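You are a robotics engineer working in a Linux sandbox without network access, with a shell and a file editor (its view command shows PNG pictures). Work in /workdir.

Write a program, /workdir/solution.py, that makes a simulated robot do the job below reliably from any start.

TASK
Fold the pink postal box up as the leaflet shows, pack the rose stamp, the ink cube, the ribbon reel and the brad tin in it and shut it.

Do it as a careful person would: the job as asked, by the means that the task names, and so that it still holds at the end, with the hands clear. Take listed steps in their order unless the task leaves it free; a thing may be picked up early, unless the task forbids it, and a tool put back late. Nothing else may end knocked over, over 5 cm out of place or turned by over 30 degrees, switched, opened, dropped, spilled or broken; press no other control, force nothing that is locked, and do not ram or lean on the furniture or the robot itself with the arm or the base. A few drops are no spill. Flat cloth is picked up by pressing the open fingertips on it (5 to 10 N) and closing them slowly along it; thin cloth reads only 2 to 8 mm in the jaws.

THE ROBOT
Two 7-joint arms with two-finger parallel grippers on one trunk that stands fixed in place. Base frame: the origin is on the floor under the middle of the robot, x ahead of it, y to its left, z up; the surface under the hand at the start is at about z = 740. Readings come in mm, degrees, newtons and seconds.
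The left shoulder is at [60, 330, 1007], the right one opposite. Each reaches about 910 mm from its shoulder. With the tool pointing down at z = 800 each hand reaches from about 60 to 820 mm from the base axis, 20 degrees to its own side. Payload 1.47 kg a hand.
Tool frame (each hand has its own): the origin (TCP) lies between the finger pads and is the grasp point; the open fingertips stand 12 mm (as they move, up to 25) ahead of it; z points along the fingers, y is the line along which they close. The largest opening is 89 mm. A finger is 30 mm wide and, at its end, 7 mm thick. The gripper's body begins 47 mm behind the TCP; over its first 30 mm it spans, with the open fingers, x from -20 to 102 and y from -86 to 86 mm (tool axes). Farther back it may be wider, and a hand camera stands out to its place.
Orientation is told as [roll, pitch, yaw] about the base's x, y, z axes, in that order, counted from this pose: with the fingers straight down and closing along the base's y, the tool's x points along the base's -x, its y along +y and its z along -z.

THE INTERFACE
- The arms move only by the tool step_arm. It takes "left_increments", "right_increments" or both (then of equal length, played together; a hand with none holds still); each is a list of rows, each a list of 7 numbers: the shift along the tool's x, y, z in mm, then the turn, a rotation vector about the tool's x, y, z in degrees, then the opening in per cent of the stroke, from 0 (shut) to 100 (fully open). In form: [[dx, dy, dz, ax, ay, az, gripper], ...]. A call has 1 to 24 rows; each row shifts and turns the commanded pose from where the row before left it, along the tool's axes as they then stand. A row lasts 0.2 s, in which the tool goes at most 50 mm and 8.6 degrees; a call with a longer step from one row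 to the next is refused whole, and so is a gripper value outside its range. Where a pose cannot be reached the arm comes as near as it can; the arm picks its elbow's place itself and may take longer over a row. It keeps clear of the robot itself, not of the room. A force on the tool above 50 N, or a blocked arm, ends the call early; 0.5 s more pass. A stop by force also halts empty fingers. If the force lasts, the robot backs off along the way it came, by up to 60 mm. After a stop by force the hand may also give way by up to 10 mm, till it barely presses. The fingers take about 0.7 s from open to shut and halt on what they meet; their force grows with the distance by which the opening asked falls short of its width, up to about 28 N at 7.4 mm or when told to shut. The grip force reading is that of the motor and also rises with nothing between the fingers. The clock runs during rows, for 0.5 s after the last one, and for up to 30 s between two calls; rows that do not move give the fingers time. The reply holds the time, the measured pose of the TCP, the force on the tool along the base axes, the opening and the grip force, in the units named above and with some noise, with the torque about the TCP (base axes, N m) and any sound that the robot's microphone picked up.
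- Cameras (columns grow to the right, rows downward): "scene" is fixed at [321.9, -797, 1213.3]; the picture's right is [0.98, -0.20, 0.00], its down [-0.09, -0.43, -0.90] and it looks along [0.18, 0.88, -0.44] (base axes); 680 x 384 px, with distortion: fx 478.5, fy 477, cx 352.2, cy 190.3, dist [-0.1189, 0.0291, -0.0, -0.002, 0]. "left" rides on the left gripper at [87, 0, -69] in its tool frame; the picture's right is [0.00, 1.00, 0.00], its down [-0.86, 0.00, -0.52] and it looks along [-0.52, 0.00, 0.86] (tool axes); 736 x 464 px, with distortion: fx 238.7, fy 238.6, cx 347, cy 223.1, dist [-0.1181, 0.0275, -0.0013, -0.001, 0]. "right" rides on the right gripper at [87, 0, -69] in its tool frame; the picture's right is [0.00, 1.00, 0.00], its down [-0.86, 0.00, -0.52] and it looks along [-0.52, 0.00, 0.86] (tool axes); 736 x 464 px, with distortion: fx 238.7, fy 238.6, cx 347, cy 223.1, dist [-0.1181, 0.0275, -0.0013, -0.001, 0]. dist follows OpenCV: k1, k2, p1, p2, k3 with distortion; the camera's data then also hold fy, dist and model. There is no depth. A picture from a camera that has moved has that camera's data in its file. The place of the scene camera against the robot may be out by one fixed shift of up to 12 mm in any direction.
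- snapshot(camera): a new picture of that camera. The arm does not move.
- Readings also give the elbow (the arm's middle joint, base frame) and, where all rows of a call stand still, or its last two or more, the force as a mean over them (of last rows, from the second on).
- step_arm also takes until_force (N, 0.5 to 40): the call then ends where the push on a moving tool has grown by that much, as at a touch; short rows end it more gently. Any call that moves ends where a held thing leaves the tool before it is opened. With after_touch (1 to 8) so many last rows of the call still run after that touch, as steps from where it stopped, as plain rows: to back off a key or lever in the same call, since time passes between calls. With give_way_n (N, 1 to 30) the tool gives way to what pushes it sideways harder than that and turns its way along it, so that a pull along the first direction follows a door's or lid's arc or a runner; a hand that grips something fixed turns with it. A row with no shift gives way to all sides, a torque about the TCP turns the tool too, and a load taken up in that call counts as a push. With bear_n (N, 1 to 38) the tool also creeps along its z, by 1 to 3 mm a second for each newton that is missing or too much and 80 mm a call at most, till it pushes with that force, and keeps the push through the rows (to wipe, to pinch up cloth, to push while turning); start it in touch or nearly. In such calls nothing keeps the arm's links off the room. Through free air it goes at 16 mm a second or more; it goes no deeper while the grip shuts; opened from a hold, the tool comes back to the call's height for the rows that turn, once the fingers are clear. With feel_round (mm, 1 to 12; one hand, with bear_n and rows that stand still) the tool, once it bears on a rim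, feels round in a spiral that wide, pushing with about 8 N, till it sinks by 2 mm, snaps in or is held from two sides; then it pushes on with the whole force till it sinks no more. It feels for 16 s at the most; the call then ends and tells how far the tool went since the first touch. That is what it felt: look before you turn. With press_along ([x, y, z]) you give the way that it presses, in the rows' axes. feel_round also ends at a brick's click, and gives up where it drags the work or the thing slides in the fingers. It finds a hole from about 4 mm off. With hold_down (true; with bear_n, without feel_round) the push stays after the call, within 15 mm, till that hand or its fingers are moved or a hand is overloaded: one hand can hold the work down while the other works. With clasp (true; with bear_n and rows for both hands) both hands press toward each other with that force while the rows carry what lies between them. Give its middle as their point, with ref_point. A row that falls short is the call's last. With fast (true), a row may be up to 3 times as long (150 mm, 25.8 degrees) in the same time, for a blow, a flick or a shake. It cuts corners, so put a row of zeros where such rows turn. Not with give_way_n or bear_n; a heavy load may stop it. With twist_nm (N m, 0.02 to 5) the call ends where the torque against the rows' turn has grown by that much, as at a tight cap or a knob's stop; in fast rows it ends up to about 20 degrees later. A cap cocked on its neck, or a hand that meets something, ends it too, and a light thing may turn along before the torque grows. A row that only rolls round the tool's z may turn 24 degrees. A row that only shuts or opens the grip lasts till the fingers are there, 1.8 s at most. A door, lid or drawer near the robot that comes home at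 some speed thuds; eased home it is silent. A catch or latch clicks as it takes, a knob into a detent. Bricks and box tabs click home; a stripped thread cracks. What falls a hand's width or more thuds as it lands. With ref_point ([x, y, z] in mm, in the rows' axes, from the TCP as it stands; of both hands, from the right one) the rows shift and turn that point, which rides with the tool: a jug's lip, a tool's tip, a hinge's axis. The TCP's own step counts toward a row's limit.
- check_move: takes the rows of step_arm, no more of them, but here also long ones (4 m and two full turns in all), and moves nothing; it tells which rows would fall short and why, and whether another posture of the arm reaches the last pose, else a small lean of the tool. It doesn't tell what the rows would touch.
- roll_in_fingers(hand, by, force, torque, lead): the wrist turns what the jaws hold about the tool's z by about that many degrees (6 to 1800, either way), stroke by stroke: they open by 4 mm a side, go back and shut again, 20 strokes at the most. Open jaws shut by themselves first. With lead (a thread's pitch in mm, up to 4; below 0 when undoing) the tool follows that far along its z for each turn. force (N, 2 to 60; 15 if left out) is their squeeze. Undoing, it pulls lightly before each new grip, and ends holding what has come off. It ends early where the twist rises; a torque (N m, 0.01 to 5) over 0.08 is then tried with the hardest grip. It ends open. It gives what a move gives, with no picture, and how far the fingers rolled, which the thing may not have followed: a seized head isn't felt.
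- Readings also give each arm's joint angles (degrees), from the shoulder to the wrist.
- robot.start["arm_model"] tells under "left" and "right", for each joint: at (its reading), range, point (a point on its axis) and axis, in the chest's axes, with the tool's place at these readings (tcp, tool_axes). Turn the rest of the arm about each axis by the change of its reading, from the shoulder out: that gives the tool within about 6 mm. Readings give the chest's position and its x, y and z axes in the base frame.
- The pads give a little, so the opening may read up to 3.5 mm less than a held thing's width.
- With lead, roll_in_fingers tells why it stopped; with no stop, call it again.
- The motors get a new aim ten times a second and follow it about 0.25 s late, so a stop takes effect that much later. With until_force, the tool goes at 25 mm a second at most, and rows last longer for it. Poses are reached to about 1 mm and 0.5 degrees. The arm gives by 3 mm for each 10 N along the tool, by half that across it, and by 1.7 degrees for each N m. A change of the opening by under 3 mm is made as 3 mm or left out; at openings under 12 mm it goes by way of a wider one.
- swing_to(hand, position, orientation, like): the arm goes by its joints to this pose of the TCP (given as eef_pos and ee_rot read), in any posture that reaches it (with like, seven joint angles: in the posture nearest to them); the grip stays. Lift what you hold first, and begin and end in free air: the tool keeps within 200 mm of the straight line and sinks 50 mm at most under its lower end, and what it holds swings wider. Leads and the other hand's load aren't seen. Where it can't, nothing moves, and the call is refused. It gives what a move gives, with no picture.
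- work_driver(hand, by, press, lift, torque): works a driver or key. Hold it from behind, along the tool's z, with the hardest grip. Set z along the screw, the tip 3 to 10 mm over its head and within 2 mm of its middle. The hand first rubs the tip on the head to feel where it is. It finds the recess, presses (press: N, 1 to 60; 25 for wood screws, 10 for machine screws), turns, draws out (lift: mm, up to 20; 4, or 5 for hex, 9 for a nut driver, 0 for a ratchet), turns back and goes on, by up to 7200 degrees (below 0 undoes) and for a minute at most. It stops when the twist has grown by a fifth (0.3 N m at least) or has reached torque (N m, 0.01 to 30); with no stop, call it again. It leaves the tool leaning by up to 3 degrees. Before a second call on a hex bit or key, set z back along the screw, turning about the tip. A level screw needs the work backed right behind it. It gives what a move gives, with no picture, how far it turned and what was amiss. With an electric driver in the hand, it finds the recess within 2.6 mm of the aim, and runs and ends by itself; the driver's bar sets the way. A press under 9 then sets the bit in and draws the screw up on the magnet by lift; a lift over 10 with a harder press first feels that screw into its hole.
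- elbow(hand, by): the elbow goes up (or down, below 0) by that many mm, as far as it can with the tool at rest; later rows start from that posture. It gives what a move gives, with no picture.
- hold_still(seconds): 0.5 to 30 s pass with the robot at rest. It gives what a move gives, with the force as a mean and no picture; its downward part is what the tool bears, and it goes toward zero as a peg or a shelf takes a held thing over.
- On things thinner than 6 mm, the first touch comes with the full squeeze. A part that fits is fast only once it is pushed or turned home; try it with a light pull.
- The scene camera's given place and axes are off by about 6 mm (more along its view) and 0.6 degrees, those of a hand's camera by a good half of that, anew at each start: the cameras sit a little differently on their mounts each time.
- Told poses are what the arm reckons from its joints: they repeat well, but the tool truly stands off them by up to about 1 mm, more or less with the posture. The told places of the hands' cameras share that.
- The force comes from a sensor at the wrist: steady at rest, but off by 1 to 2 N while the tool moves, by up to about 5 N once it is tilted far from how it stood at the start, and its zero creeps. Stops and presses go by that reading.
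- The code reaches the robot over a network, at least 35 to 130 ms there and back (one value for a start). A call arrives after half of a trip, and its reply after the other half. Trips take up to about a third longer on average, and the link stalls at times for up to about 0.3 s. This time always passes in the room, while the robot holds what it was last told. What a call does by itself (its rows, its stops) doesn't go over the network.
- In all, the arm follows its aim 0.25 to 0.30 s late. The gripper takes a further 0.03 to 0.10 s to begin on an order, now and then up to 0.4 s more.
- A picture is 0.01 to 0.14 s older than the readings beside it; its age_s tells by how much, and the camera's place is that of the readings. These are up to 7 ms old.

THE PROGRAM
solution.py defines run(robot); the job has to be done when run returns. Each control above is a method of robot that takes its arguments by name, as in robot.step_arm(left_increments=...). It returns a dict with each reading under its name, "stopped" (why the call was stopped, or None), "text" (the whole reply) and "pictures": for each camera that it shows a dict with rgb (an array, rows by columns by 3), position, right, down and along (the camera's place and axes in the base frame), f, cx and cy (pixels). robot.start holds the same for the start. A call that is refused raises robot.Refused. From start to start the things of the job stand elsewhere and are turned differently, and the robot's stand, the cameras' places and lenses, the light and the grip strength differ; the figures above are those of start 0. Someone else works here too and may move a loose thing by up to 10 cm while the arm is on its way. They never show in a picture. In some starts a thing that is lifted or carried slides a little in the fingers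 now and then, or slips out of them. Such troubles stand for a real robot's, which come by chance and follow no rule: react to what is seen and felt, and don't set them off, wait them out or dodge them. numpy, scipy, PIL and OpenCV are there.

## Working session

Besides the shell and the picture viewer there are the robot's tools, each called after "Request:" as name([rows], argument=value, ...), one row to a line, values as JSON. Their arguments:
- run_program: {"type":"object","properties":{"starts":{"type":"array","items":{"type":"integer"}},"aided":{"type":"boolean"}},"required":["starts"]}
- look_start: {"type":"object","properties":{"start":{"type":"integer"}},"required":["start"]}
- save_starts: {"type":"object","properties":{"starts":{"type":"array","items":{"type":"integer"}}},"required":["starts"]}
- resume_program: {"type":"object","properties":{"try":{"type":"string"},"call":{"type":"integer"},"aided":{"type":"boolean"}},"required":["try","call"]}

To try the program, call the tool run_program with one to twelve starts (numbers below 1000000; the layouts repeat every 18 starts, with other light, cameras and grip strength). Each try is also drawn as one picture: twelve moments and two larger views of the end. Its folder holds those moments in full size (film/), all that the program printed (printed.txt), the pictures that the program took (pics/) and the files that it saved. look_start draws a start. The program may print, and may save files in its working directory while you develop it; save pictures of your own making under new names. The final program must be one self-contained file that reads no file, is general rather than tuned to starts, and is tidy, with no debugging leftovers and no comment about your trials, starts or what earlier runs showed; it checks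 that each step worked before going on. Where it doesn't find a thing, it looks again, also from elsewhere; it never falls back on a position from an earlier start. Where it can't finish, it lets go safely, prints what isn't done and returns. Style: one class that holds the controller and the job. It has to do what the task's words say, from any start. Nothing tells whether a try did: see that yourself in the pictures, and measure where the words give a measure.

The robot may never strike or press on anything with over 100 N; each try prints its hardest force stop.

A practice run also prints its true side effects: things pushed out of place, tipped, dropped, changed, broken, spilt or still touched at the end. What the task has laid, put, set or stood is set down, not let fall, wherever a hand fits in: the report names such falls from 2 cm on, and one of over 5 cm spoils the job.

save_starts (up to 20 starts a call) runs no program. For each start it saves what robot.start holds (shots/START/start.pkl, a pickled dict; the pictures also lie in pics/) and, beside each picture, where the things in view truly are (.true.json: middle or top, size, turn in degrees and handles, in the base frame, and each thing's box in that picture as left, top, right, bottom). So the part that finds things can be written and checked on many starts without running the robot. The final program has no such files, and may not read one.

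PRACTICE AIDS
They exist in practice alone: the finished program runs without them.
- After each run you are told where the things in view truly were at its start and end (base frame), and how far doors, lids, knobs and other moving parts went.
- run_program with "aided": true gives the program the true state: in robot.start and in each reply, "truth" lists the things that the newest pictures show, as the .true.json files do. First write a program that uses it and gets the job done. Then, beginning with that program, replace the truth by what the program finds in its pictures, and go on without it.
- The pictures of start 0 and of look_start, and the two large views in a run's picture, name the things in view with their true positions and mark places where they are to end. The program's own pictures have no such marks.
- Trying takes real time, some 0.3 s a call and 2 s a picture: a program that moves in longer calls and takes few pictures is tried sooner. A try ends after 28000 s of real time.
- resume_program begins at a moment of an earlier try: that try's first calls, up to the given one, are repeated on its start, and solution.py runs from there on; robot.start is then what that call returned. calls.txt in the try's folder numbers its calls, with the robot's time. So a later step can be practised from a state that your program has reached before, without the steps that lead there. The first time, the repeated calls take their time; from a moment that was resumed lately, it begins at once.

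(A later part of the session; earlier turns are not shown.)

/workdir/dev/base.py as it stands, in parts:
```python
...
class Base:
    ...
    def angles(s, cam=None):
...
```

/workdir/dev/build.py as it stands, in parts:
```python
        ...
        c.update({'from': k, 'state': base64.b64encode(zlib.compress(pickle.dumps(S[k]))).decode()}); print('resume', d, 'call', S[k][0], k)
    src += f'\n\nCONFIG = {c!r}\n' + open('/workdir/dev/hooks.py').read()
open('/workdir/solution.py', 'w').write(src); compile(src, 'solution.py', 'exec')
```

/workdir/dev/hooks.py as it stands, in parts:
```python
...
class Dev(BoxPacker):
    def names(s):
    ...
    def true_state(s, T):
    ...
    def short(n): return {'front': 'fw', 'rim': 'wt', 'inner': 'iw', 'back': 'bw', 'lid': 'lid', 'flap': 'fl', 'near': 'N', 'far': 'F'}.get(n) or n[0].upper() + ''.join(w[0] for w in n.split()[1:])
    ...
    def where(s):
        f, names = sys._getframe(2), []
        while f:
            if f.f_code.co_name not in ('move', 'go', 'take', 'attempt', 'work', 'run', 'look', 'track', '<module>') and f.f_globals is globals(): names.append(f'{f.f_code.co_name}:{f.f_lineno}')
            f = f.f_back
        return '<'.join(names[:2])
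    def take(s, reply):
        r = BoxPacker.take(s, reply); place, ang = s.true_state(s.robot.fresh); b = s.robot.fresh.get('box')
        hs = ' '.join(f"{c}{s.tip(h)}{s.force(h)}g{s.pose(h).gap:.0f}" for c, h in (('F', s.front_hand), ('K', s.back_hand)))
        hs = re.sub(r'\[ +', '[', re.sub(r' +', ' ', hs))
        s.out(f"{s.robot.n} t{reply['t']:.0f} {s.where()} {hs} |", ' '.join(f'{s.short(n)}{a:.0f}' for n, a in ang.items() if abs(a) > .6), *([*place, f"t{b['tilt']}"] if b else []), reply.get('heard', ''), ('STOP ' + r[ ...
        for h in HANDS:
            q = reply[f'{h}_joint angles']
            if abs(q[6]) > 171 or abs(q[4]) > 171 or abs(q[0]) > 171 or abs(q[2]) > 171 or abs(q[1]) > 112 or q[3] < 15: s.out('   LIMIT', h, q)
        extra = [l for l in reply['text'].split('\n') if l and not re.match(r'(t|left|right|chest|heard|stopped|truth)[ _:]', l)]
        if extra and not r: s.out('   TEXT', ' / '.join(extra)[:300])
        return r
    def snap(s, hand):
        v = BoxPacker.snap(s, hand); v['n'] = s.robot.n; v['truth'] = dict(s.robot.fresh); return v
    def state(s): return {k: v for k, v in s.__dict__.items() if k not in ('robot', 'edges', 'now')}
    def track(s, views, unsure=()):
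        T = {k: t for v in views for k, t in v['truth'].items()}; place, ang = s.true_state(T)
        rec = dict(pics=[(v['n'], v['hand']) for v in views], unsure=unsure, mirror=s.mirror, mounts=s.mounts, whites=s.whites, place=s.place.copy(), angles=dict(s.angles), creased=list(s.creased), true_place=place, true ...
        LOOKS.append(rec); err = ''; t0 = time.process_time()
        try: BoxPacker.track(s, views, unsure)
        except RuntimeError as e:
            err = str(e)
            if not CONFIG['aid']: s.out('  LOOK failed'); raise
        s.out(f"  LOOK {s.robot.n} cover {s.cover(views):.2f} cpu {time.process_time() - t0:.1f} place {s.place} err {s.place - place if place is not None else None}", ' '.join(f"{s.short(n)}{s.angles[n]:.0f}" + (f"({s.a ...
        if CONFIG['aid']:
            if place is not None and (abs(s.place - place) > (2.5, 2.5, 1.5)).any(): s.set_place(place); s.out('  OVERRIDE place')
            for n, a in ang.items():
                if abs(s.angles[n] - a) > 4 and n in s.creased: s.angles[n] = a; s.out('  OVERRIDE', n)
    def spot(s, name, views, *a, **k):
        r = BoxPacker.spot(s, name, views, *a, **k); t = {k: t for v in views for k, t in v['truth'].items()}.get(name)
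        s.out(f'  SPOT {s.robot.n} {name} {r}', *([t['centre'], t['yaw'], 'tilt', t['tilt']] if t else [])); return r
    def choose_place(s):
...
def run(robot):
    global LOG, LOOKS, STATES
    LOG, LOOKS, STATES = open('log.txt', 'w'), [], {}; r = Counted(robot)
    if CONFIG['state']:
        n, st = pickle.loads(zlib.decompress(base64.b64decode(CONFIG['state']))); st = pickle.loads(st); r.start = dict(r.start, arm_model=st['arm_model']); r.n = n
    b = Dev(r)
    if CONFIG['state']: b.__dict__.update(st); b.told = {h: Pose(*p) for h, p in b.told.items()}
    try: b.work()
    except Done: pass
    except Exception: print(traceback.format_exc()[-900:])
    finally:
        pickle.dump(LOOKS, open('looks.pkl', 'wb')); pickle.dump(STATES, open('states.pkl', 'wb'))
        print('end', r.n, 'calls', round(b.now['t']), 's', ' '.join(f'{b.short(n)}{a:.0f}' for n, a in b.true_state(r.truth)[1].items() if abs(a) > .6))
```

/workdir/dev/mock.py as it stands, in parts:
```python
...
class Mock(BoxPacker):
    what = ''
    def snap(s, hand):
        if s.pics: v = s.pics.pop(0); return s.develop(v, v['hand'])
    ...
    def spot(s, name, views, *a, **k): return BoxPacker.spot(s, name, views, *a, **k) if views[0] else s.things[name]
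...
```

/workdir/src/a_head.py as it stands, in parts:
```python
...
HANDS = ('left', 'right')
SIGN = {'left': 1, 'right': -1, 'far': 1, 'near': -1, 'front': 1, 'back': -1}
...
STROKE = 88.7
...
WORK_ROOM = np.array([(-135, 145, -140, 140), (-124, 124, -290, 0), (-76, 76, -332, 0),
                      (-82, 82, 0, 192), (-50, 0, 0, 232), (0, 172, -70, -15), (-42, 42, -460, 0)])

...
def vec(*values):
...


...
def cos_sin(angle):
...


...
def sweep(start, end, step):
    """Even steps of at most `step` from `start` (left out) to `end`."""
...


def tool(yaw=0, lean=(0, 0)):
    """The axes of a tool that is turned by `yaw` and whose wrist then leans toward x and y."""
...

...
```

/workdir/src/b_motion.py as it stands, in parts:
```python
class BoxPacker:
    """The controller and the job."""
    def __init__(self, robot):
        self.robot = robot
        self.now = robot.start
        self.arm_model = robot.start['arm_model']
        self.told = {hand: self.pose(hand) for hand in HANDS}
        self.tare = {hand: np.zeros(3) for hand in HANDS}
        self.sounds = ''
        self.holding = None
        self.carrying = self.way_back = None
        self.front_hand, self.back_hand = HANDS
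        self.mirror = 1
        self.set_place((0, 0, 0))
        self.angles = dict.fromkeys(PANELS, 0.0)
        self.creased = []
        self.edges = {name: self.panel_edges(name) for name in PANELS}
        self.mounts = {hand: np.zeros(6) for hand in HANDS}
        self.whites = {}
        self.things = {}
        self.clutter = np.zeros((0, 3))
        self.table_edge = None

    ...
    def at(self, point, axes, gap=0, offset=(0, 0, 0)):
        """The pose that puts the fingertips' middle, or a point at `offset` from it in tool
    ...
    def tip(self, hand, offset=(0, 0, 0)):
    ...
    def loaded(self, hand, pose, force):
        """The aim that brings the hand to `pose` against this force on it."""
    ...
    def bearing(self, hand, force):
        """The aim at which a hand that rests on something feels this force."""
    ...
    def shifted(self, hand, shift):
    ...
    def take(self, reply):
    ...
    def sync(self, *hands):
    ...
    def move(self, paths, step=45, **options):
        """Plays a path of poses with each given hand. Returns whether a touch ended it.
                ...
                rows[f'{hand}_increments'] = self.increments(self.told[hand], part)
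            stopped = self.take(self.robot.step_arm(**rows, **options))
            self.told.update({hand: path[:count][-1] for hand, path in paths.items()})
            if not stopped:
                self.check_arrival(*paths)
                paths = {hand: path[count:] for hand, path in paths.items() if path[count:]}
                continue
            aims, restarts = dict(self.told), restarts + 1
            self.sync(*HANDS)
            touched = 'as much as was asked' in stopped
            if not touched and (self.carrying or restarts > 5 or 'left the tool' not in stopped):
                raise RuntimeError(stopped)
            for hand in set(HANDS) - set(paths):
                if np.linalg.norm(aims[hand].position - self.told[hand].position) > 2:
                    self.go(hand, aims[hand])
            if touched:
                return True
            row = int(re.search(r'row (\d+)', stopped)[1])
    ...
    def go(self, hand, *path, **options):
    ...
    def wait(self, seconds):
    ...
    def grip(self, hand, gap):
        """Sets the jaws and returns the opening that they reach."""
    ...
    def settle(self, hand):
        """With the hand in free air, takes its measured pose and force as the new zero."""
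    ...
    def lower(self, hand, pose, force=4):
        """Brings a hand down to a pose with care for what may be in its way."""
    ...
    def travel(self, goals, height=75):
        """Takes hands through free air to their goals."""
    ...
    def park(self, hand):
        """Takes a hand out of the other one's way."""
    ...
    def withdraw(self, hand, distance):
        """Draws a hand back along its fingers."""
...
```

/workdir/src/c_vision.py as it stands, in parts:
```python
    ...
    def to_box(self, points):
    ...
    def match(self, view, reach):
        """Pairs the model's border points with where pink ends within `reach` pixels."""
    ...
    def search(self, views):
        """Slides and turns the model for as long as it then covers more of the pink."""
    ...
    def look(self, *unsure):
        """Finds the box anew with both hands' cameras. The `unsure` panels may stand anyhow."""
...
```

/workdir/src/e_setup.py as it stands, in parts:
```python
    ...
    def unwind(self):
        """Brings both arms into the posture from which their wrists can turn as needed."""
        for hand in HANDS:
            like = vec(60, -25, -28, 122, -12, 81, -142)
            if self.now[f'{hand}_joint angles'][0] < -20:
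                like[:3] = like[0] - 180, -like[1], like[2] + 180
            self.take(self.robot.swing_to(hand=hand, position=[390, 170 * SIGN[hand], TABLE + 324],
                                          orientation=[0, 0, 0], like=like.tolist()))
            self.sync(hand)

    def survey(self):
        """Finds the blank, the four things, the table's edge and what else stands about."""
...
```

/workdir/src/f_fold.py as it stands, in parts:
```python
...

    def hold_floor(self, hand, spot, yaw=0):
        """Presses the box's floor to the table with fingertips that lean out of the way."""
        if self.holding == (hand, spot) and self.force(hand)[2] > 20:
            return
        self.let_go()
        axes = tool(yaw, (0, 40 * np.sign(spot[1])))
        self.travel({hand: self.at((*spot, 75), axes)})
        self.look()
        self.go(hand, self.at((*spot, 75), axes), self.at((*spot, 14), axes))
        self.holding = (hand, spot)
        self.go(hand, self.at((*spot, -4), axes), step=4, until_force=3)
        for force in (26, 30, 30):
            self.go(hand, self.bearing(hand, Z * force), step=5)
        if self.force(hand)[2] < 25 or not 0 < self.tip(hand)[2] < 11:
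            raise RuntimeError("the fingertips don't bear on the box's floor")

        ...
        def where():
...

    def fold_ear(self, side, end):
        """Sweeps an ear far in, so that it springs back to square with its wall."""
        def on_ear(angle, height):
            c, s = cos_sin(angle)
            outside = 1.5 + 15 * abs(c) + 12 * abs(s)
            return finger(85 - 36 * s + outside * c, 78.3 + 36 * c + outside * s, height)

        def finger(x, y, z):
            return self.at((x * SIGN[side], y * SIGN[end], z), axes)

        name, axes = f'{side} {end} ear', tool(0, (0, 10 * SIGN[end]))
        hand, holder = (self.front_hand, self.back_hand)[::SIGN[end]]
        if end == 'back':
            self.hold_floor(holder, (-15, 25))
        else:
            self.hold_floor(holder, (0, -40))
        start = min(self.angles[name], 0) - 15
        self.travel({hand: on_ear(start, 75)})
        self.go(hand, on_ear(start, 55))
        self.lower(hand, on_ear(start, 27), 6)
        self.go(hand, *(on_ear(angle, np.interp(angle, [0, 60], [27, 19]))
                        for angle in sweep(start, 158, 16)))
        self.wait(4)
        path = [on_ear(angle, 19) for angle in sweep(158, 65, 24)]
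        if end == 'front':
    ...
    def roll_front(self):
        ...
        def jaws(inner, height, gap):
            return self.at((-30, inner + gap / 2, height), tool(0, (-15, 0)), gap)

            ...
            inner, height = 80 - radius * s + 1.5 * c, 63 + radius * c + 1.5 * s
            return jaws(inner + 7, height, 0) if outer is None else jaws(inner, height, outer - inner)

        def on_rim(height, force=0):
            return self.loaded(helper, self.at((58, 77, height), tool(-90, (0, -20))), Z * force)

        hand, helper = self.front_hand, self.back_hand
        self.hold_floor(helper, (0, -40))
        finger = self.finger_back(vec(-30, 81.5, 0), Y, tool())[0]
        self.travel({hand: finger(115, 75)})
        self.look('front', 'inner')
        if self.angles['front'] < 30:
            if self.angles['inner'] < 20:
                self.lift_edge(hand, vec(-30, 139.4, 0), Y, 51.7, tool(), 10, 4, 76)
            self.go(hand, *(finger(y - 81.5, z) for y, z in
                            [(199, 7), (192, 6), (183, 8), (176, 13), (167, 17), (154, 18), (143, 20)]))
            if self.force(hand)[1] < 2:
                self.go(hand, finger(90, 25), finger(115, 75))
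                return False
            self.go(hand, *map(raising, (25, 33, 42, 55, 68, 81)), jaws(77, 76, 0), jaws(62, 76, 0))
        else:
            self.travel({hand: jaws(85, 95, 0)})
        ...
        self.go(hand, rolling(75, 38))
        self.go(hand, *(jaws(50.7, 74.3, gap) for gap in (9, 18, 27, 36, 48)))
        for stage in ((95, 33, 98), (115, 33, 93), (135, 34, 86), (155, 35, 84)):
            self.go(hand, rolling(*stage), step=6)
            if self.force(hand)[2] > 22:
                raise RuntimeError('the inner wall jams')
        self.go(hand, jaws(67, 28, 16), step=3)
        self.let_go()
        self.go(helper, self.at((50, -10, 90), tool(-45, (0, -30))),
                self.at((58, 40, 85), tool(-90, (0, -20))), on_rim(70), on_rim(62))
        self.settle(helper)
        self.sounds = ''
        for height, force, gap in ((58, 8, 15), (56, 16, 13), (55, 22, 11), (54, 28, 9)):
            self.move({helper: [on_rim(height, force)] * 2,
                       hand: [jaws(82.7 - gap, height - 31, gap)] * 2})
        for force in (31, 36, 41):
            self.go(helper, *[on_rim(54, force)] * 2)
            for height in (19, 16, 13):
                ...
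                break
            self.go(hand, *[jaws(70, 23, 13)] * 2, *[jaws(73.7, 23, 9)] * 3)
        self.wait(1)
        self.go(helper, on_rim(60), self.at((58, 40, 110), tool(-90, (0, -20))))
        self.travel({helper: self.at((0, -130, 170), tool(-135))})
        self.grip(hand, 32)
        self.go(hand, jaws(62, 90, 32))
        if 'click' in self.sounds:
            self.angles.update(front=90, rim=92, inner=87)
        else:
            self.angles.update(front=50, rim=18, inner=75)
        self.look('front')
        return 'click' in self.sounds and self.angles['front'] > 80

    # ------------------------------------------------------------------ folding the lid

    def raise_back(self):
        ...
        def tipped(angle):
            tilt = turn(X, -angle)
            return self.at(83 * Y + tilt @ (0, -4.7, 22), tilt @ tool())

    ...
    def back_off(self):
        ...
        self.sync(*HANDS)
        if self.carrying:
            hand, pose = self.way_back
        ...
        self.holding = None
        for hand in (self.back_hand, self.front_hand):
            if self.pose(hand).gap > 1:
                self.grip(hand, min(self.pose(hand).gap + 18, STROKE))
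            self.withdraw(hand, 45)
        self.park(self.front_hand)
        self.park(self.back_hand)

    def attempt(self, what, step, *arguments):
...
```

```bash
cd /workdir
python3 - <<'E'
import re
def sub(path, old, new, n=1):
    s=open(path).read(); assert s.count(old)>=1, (path, old); 
    if n==1: assert s.count(old)==1, (path, old, s.count(old))
    open(path,'w').write(s.replace(old,new))
A,B,E_,F='src/a_head.py','src/b_motion.py','src/e_setup.py','src/f_fold.py'
sub(A,"(-50, 0, 0, 232)","(0, 50, 0, 232)")
sub(B,'''        self.sync(hand)
        pose = self.told[hand]
        self.go(hand, *(pose''','''        pose = self.pose(hand)._replace(gap=self.told[hand].gap)
        self.go(hand, *(pose''')
s=open(F).read()
a=s.index('    def hold_floor'); b=s.index('    def fold_ear')
s=s[:a]+'''    def hold_floor(self, hand, spot):
        """Presses the box's floor to the table with fingertips that lean out of the way."""
        if self.holding == (hand, spot) and self.force(hand)[2] > 20:
            return
        self.let_go()
        axes = tool(180, (0, 35 * np.sign(spot[1])))
        self.travel({hand: self.at((*spot, 75), axes)})
        self.look()
        self.go(hand, self.at((*spot, 75), axes), self.at((*spot, 14), axes))
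        self.holding = (hand, spot)
        self.go(hand, self.at((*spot, -4), axes), step=4, until_force=3)
        for force in (28, 32):
            self.go(hand, self.bearing(hand, Z * force), step=5)
        if self.force(hand)[2] < 22 or not 0 < self.tip(hand)[2] < 11:
            raise RuntimeError("the fingertips don't bear on the box's floor")

    def hold_front(self):
        """Takes the front wall between the fingers and holds the tray down by it."""
        hand, axes = self.front_hand, tool(180)
        if self.holding != (hand, 'front'):
            self.let_go()
            self.travel({hand: self.at((0, 78.3, 75), axes, 32)})
            self.look()
            self.go(hand, self.at((0, 78.3, 60), axes, 32))
            self.lower(hand, self.at((0, 78.3, 22), axes, 32))
            self.holding = (hand, 'front')
            if not 7 < self.grip(hand, 0) < 14:
                raise RuntimeError('the front wall is not between the fingers')
        self.go(hand, self.loaded(hand, self.at((0, 78.3, 22), axes), Z * 10))

    def let_go(self):
        """Takes the hand that holds the box off it."""
        if self.holding:
            (hand, spot), self.holding = self.holding, None
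            if spot == 'front':
                self.go(hand, self.bearing(hand, np.zeros(3)))
                self.grip(hand, 32)
            self.withdraw(hand, 100)

    # ------------------------------------------------------------------ folding the tray

    def finger_back(self, crease, out, axes):
        """For a shut upright hand: a function that gives the pose with its back so far out
        from a crease and its tip so high."""
        offset = np.round(-out @ axes) * 7
        return lambda far, high: self.at(crease + out * far + Z * high, axes, 0, offset)

    def lift_edge(self, hand, crease, out, width, axes, push, stiffness, top):
        """Raises a flat panel: the back of a finger slides over the table against its cut
        edge, presses on that and swings about the crease. Returns the table's height."""
        def arc(angle):
            c, s = cos_sin(angle)
            bending = min(190, stiffness * angle) / width
            force = (out * c + Z * s) * push + (out * s - Z * c) * bending
            pose = self.shifted(hand, (out * (c - 1) + Z * s) * width)
            return self.loaded(hand, pose, force - self.force(hand))

        finger, holder = self.finger_back(crease, out, axes), self.holding[0]
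        self.go(hand, finger(width + 3.5, 75), finger(width + 3.5, 27))
        self.lower(hand, finger(width + 3.5, 3.5))
        self.settle(hand)
        for probe in (0, -1.2, -2.4, -3.6):
            self.go(hand, *[finger(width + 3.5, probe)] * 2)
            if self.force(hand)[2] > 1.5:
                break
        level = self.tip(hand)[2]
        for _ in range(10):
            felt = self.force(hand) @ out
            if felt > push - 1 or self.tip(hand)[2] > level + 2:
                break
            self.move({hand: [self.bearing(hand, out * min(felt + 4, push + 1) + Z * 3.5)] * 2,
                       holder: [self.bearing(holder, Z * 31 - out * .45 * felt)]})
        self.go(hand, *map(arc, sweep(0, top, 7)))
        self.move({hand: [finger(width + 8, width * cos_sin(top)[1] - 4), finger(width + 8, 7)],
                   holder: [self.bearing(holder, Z * 31)]})
        return level

    def fold_side(self, side):
        """Folds a side wall so far over that it springs back to upright."""
        def on_wall(angle, pushing=True):
            c, s = cos_sin(angle)
            if angle <= 90:
                pose = finger(51 * c + 1.5 * s - np.interp(angle, [30, 60], [2, 0]), max(low, 51 * s - 9))
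                force = out * np.interp(angle, [30, 50, 90], [9, 5, 4])
            else:
                radius = np.interp(angle, [90, 110], [42, 38])
                pose = finger(radius * c + 1.5 * s, 1.5 + radius * s - 1.5 * c)
                force = (out * s - Z * c) * np.interp(angle, [90, 130, 164], [5, 8, 16])
            return self.loaded(hand, pose, force * pushing)

        out = X * SIGN[side]
        facing_front = side == 'near' and self.to_box(np.zeros(3))[1] < -20
        end = SIGN['front' if facing_front else 'back']
        hand, holder = (self.front_hand, self.back_hand)[::end]
        axes = tool(end * (180 + 90 * SIGN[side]))
        if not self.holding:
            self.park(hand)
        self.hold_floor(holder, (-30 * SIGN[side], -25 * end))
        self.travel({hand: self.at(145 * out + (0, 35 * end, 75), axes)})
        self.look(side)
        low = 5
        if self.angles[side] < 20:
            low = .7 + self.lift_edge(hand, 81.5 * out + 35 * end * Y, out, 51, axes, 13, 11, 34)
        finger = self.finger_back(81.5 * out + 48 * end * Y, out, axes)
        self.go(hand, finger(57, self.tip(hand)[2]), finger(56, low + .5), finger(51, low + .5),
                *map(on_wall, (12, 19, 26, 34, 42, 52)))
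        if self.angles[side] < 50 and self.force(hand) @ out < 1.5:
            self.go(hand, finger(30, 65))
            return False
        self.go(hand, *map(on_wall, (64, 77, 90, *sweep(90, 164, 12))))
        self.wait(5)
        self.go(hand, *(on_wall(angle, False) for angle in (140, 122, 105, 98, 92, 86, 80, 70)),
                finger(24, 75))
        self.angles.update({side: 89, f'{side} back ear': -24, f'{side} front ear': -24})
        self.look(side, f'{side} back ear', f'{side} front ear')
        return self.angles[side] > 82

'''+s[b:]
open(F,'w').write(s)
sub(F,"f'{side} {end} ear', tool(0, (0, 10 * SIGN[end]))","f'{side} {end} ear', tool(180, (0, 10 * SIGN[end]))")
sub(F,'''        if end == 'back':
            self.hold_floor(holder, (-15, 25))
        else:
            self.hold_floor(holder, (0, -40))
''','''        self.hold_floor(holder, (-30, 25) if end == 'back' else (0, -40))
''')
sub(F,"self.at((-30, inner + gap / 2, height), tool(0, (-15, 0)), gap)","self.at((30, inner + gap / 2, height), tool(180, (15, 0)), gap)")
sub(F,"self.at((58, 77, height), tool(-90, (0, -20)))","self.at((-58, 77, height), tool(-90, (0, -20)))")
sub(F,"self.finger_back(vec(-30, 81.5, 0), Y, tool())[0]","self.finger_back(vec(30, 81.5, 0), Y, tool(180))")
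sub(F,"vec(-30, 139.4, 0), Y, 51.7, tool(), 10, 4, 76)","vec(30, 139.4, 0), Y, 51.7, tool(180), 10, 4, 76)")
sub(F,'''self.at((50, -10, 90), tool(-45, (0, -30))),
                self.at((58, 40, 85)''','''self.at((-58, -40, 90), tool(-110, (0, -30))),
                self.at((-58, 40, 85)''')
sub(F,'''        self.wait(1)
        self.go(helper, on_rim(60), self.at((58, 40, 110), tool(-90, (0, -20))))
        self.travel({helper: self.at((0, -130, 170), tool(-135))})
        self.grip(hand, 32)
        self.go(hand, jaws(62, 90, 32))
        if 'click' in self.sounds:
            self.angles.update(front=90, rim=92, inner=87)
        else:
            self.angles.update(front=50, rim=18, inner=75)
''','''        self.wait(1)
        self.go(helper, on_rim(60), self.at((-58, 0, 110), tool(-90, (0, -20))))
        if 'click' in self.sounds:
            self.travel({helper: self.at((0, -130, 170), tool(-135))})
            self.grip(hand, 32)
            self.go(hand, jaws(62, 90, 32))
            self.angles.update(front=90, rim=92, inner=87)
        else:
            self.angles.update(front=90, rim=18, inner=130)
            self.hold_floor(helper, (0, -40))
            self.grip(hand, 70)
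            self.go(hand, jaws(50, 120, 70))
            self.angles.update(front=50, inner=75)
''')
sub(F,"self.at(83 * Y + tilt @ (0, -4.7, 22), tilt @ tool())","self.at(83 * Y + tilt @ (0, -4.7, 22), tilt @ tool(180))")
sub(F,'''        self.sync(*HANDS)
        if self.carrying:''','''        if self.carrying:''')
sub(F,'''        self.holding = None
        for hand in (self.back_hand, self.front_hand):
            if self.pose(hand).gap > 1:
                self.grip(hand, min(self.pose(hand).gap + 18, STROKE))
            self.withdraw(hand, 45)
''','''        for hand in (self.back_hand, self.front_hand):
            if not self.holding or hand != self.holding[0]:
                if self.pose(hand).gap > 1:
                    self.grip(hand, min(self.pose(hand).gap + 45, STROKE))
                self.withdraw(hand, 90)
        self.let_go()
''')
H='dev/hooks.py'
s=open(H).read()
a=s.index('    def take(s, reply):'); b=s.index('    def snap(')
s=s[:a]+'''    def take(s, reply):
        r = BoxPacker.take(s, reply); place, ang = s.true_state(s.robot.fresh); b = s.robot.fresh.get('box'); hs = []
        for c, h in (('F', s.front_hand), ('K', s.back_hand)):
            v = np.r_[s.tip(h), s.force(h), s.pose(h).gap]
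            if abs(v - LAST.get(c, 1e9)).max() > 1.2: LAST[c] = v; hs.append(c + ','.join(f'{x:.1f}' for x in v[:3]) + (' f' + ','.join(f'{x:.0f}' for x in v[3:6]) if abs(v[3:6]).max() > 1.4 else '') + (f' g{v[6]:.0f}' if v[6] > 1 else ''))
        ch = [f'{s.short(n)}{a:.0f}' for n, a in ang.items() if abs(a - LAST.get(n, 0)) > 1.4 and not LAST.update({n: a})]
        if b and abs(np.r_[place, b['tilt']] - LAST.get('box', 1e9)).max() > 1.1: LAST['box'] = np.r_[place, b['tilt']]; ch.append('@' + ','.join(f'{x:.0f}' for x in LAST['box']))
        s.out(f"{s.robot.n} {s.where()}", *hs, '|', *ch, str(reply.get('heard', ''))[:40], ('STOP ' + ('touch' if 'as was asked' in r else r[8:80])) if r else '')
        print(s.robot.n, round(reply['t']), s.where(), *(np.round(reply[f'{h}_joint angles']).astype(int).tolist() for h in HANDS), file=JOINTS)
        for h in HANDS:
            q = reply[f'{h}_joint angles']
            if (abs(q[6]) > 171 or abs(q[4]) > 171 or abs(q[1]) > 112 or q[3] < 15) and LAST.get(h) != round(q[6] / 4): LAST[h] = round(q[6] / 4); s.out('   LIMIT', h, q)
        return r
    def check_arrival(s, *hands):
        aims = dict(s.told)
        try: BoxPacker.check_arrival(s, *hands)
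        except RuntimeError:
            for h in hands:
                s.out('   SHORT', h, s.to_box(aims[h].position), s.to_box(s.pose(h).position), s.now[f'{h}_joint angles'])
            s.out('   TEXT', ' / '.join(l for l in s.now['text'].split('\\n') if not re.match(r'(t|left_[a-z_ ]*|right_[a-z_ ]*|chest [a-z]*|truth):', l))[:400]); raise
'''+s[b:]
s=s.replace("names.append(f'{f.f_code.co_name}:{f.f_lineno}')","names.append(f'{f.f_code.co_name}:{f.f_lineno}')").replace("('move', 'go', 'take', 'attempt', 'work', 'run', 'look', 'track', '<module>')","('move', 'go', 'take', 'attempt', 'work', 'run', 'look', 'track', '<module>', 'logged', 'check_arrival')")
s=s.replace("return '<'.join(names[:2])","return '<'.join([names[0].split(':')[0], names[1]]) if len(names) > 1 and names[0].split(':')[0] in ('travel', 'lower', 'wait', 'grip', 'settle', 'withdraw') else ''.join(names[:1])")
s=s.replace("global LOG, LOOKS, STATES\n    LOG, LOOKS, STATES = open('log.txt', 'w'), [], {};","global LOG, LOOKS, STATES, LAST, JOINTS\n    LOG, LOOKS, STATES, LAST, JOINTS = open('log.txt', 'w'), [], {}, {}, open('joints.txt', 'w', buffering=1);")
s=s.replace("""' '.join(f"{s.short(n)}{s.angles[n]:.0f}" + (f"({s.angles[n] - ang[n]:+.0f})" if n in ang else '') for n in s.creased)""","""' '.join(f"{s.short(n)}{s.angles[n]:.0f}" + (f"({s.angles[n] - ang[n]:+.0f})" if n in ang else '') for n in s.creased if n in unsure or n in ang and abs(s.angles[n] - ang[n]) > 2.5)""").replace("place {s.place} err {s.place","err {s.place")
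s=s.replace("""s.out(f'  SPOT {s.robot.n} {name} {r}', *([t['centre'], t['yaw'], 'tilt', t['tilt']] if t else [])); return r""","""s.out(f'  SPOT {s.robot.n} {name} {r}', *([t['centre'], t['yaw'], 'tilt', t['tilt']] if t else []), 'BAD' if t and (r is None or np.hypot(*(r[:2] - t['centre'][:2])) > 6) else ''); return r""")
open(H,'w').write(s)
open('dev/lg.py','w').write('''"""lg.py RUN START [from [to]] [-all] [-g regex]: compact view of a log (at most 70 lines)"""
import sys, re
a = sys.argv[1:]; g = None
if '-g' in a: i = a.index('-g'); g = a[i + 1]; del a[i:i + 2]
al = '-all' in a; a = [x for x in a if x != '-all']
for st in a[1].split(','):
    L = open(f'/workdir/runs/{int(a[0]):03d}_start{st}/log.txt').read().split('\\n'); n = 0; out = []; step = ''; on = len(a) < 3
    for l in L:
        m = re.match(r'(\\d+) ', l)
        if m: n = int(m[1])
        if len(a) > 2:
            if a[2].isdigit(): on = int(a[2]) <= n <= (int(a[3]) if len(a) > 3 else 1e9)
            elif l.startswith('=='): on = a[2] in l
        if not on: continue
        if g:
            if not re.search(g, l): continue
        elif not al and (re.match(r'\\d+ (travel|settle)<\\S+ [^|]*\\| *$', l) and ' f' not in l or '  SPOT' in l and 'BAD' not in l or l.startswith('  RESULT ok') or re.match(r'\\d+ \\S+ \\| *$', l)): continue
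        out.append(re.sub(' +', ' ', l)[:170].rstrip())
    print(f'--- {st}'); print('\\n'.join(out[:70])); 
    if len(out) > 70: print('...', len(out) - 70, 'more')
''')
E
sed -n 1,60p dev/mock.py | cut -c1-260
```

```text
"""dry run: ideal kinematics, recorded survey views, faked forces; reports clearances"""
import sys, pickle, time; sys.path.insert(0, '/workdir/dev')
from off import *
def cloud(pose):
    pts = [np.array(list(product(np.linspace(x0, x1, 5), np.linspace(-y, y, 7), np.linspace(z0, z1, 12 if z0 < -200 else 4)))) for x0, x1, y, z0, z1 in hand_blocks(pose.gap)]
    return [p @ pose.axes.T + pose.position for p in pts]
def strain(hand, pose):
    arm = pose.position - 247 * pose.axes[:, 2] - vec(60, 330 * SIGN[hand], 1007); along = arm @ pose.axes[:, 2]
    return np.hypot(along, np.sqrt(arm @ arm - along ** 2) - 76), abs(SIGN[hand] * (bearings(hand, pose.axes)[0] - np.degrees(np.arctan2(arm[1], arm[0]))) - 180)
def dist(pose, pts):
    local = (pts - pose.position) @ pose.axes
    return min((abs(local - vec(x0 + x1, 0, z0 + z1) / 2) - vec(x1 - x0, 2 * y, z1 - z0) / 2).max(1).min() for x0, x1, y, z0, z1 in hand_blocks(pose.gap))
class Robot:
    class Refused(Exception): pass
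    def __init__(s, n): s.start = pickle.load(open(f'/workdir/shots/{n % 18}/start.pkl', 'rb')); s.now = dict(s.start); s.calls = 0; s.worst = {}
    def put(s, h, p, R, g):
        s.now[h + '_eef_pos'] = list(p); s.now[h + '_ee_rot'] = list(Rotation.from_matrix(R @ TOOL_DOWN).as_euler('xyz', degrees=True)); s.now[h + '_grip_width'] = g
    def swing_to(s, hand, position, orientation, like): s.now = dict(s.now, stopped=None); s.put(hand, position, TOOL_DOWN, 88.7); return s.now
    def step_arm(s, **k):
        s.calls += 1; s.now = dict(s.now, stopped=None); b = s.b; n = max(len(k.get(h + '_increments', [])) for h in HANDS); assert 0 < n <= 24
        P = {h: b.pose(h) for h in HANDS}
        for i in range(n):
            for h in HANDS:
                if h + '_increments' not in k: continue
                r = k[h + '_increments'][i]; assert np.linalg.norm(r[:3]) <= 50 and np.linalg.norm(r[3:6]) <= 8.6 and 0 <= r[6] <= 100, r
                P[h] = Pose(P[h].position + P[h].axes @ r[:3], P[h].axes @ turn(r[3:6], 1), r[6] * .887); s.put(h, *P[h])
            C = {h: cloud(P[h]) for h in HANDS}; w = s.worst.setdefault(b.what, [99, 99, 0, 99])
            d = dist(P['left'], np.concatenate(C['right']))
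            if d < 5 and VERBOSE: print('      near', round(d), s.calls, i, [(BoxPacker.tip(b, h).round(), bearings(h, P[h].axes).round()) for h in HANDS])
            w[0] = min(w[0], d); w[1] = min(w[1], min(np.concatenate(C[h][2:])[:, 2].min() for h in HANDS) - TABLE)
            w[2] = np.maximum(w[2], np.max([strain(h, P[h]) for h in HANDS], 0)); w[3] = min(w[3], *(b.clearance(P[h], b.clutter) for h in HANDS))
        s.now['t'] += .5 + .2 * n; s.now['heard'] = 'click'; return s.now
    def hold_still(s, seconds): s.now['t'] += seconds; return s.now
class Mock(BoxPacker):
    what = ''
    def snap(s, hand):
        if s.pics: v = s.pics.pop(0); return s.develop(v, v['hand'])
    def track(s, views, unsure=()): s.creased += [n for n in unsure if n not in s.creased]
    def spot(s, name, views, *a, **k): return BoxPacker.spot(s, name, views, *a, **k) if views[0] else s.things[name]
    def check_arrival(s, *h): pass
    def give(s, h, f): BoxPacker.give(s, h, f); return np.zeros(3)
    def force(s, h): return Z * 30 if s.holding and s.holding[0] == h else vec(5 * np.sign(s.tip(h)[0]), 5, 5)
    def tip(s, h, o=(0, 0, 0)): return np.maximum(BoxPacker.tip(s, h, o), (-999, -999, .2))
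    def grip(s, h, g): BoxPacker.grip(s, h, g); return g + 9 if g else 9.6 if s.holding else 3
    def set_down(s, h, p): s.now[h + '_grip_width'] = 60; s.travel({h: s.above(p, 65)}); s.go(h, p); s.carrying = None; s.go(h, s.above(p, 70))
    def carry(s, name, target):
        h, a, b = s.plan_carry(name, target); tops = s.obstacles(name)
        print('   carry', name, s.things[name], '->', s.to_base(target)[:2], h, bearings(h, a.axes), bearings(h, b.axes)[0].round(), 'clear', round(s.clearance(a, tops)), round(s.clearance(b, tops))); return BoxPacker.carry(s, name, target)
    def choose_place(s): r = BoxPacker.choose_place(s); print('   place', s.place, '->', r, 'edge', s.table_edge); return r
    def attempt(s, what, step, *a):
        s.what = what; t, c = s.now['t'], time.process_time(); ok = step(*a); w = s.robot.worst.get(what, [0] * 4)
        if VERBOSE or not ok or w[0] < 8 or w[1] < 10 or (w[2] > vec(634, 172)).any() or w[3] < 10: print(f'{what:38} {ok} {s.now["t"] - t:3.0f}s cpu {time.process_time() - c:4.1f} hands {w[0]:.0f} table {w[1]:.0f} strain {np.round(w[2])} clutter {w[3]:.0f}')
VERBOSE = len(sys.argv) == 2
for k in map(int, sys.argv[1:]):
    r = Robot(k); r.b = b = Mock(r); b.pics = pickle.load(open(f'/workdir/runs/060_start{k}/views.pkl', 'rb')); b.work(); print(k, r.calls, 'calls', round(r.now['t']), 's')
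```

```bash
cd /workdir; sed -i 's/def force(s, h): return Z \* 30 if s.holding and s.holding\[0\] == h else vec(5 \* np.sign(s.tip(h)\[0\]), 5, 5)/def force(s, h): return Z * 30 if s.holding and s.holding[0] == h else vec(13 * np.sign(s.tip(h)[0]), 13, 5)/' dev/mock.py; python3 dev/build.py final && python3 dev/mock.py 20 21 27 28 31 34 2>&1 | grep -v carry | cut -c1-150; python3 dev/build.py aid=1 tries=3
```

```text
   place [512.59  88.13 -48.97] -> [445.  20.   0.] edge 352.0
fold the near wing                     True  29s cpu  0.2 hands 99 table 77 strain [385. 215.] clutter 50
The box is folded, packed and shut.
20 243 calls 416 s
   place [470.29 -68.69   4.46] -> [415. -40.   4.] edge 252.0
draw the blank within reach            True  36s cpu  1.2 hands 66 table 20 strain [591.  71.] clutter 9
fold the near wing                     True  29s cpu  0.2 hands 99 table 77 strain [343. 214.] clutter 50
pack the rose stamp                    True  20s cpu  0.8 hands 99 table 63 strain [627.  26.] clutter 3
The box is folded, packed and shut.
21 253 calls 424 s
   place [ 534.98 -225.17  -17.69] -> [445.  20.   0.] edge 352.0
fold the near wing                     True  29s cpu  0.2 hands 99 table 77 strain [385. 215.] clutter 50
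pack the brad tin                      True  18s cpu  0.9 hands 99 table 59 strain [646.  78.] clutter 15
The box is folded, packed and shut.
27 253 calls 424 s
   place [385.7   -7.62 -18.27] -> [415.  20.   0.] edge 252.0
fold the near wing                     True  29s cpu  0.2 hands 99 table 77 strain [361. 218.] clutter 50
The box is folded, packed and shut.
28 241 calls 410 s
   place [378.37  17.43 -15.45] -> [405.  40.  -4.] edge 204.0
fold the near wing                     True  29s cpu  0.2 hands 99 table 77 strain [335. 215.] clutter 50
The box is folded, packed and shut.
31 255 calls 423 s
   place [ 466.49 -191.66   23.42] -> [425.  20.   0.] edge 256.0
fold the near wing                     True  29s cpu  0.2 hands 99 table 77 strain [369. 217.] clutter 50
The box is folded, packed and shut.
34 253 calls 425 s
```

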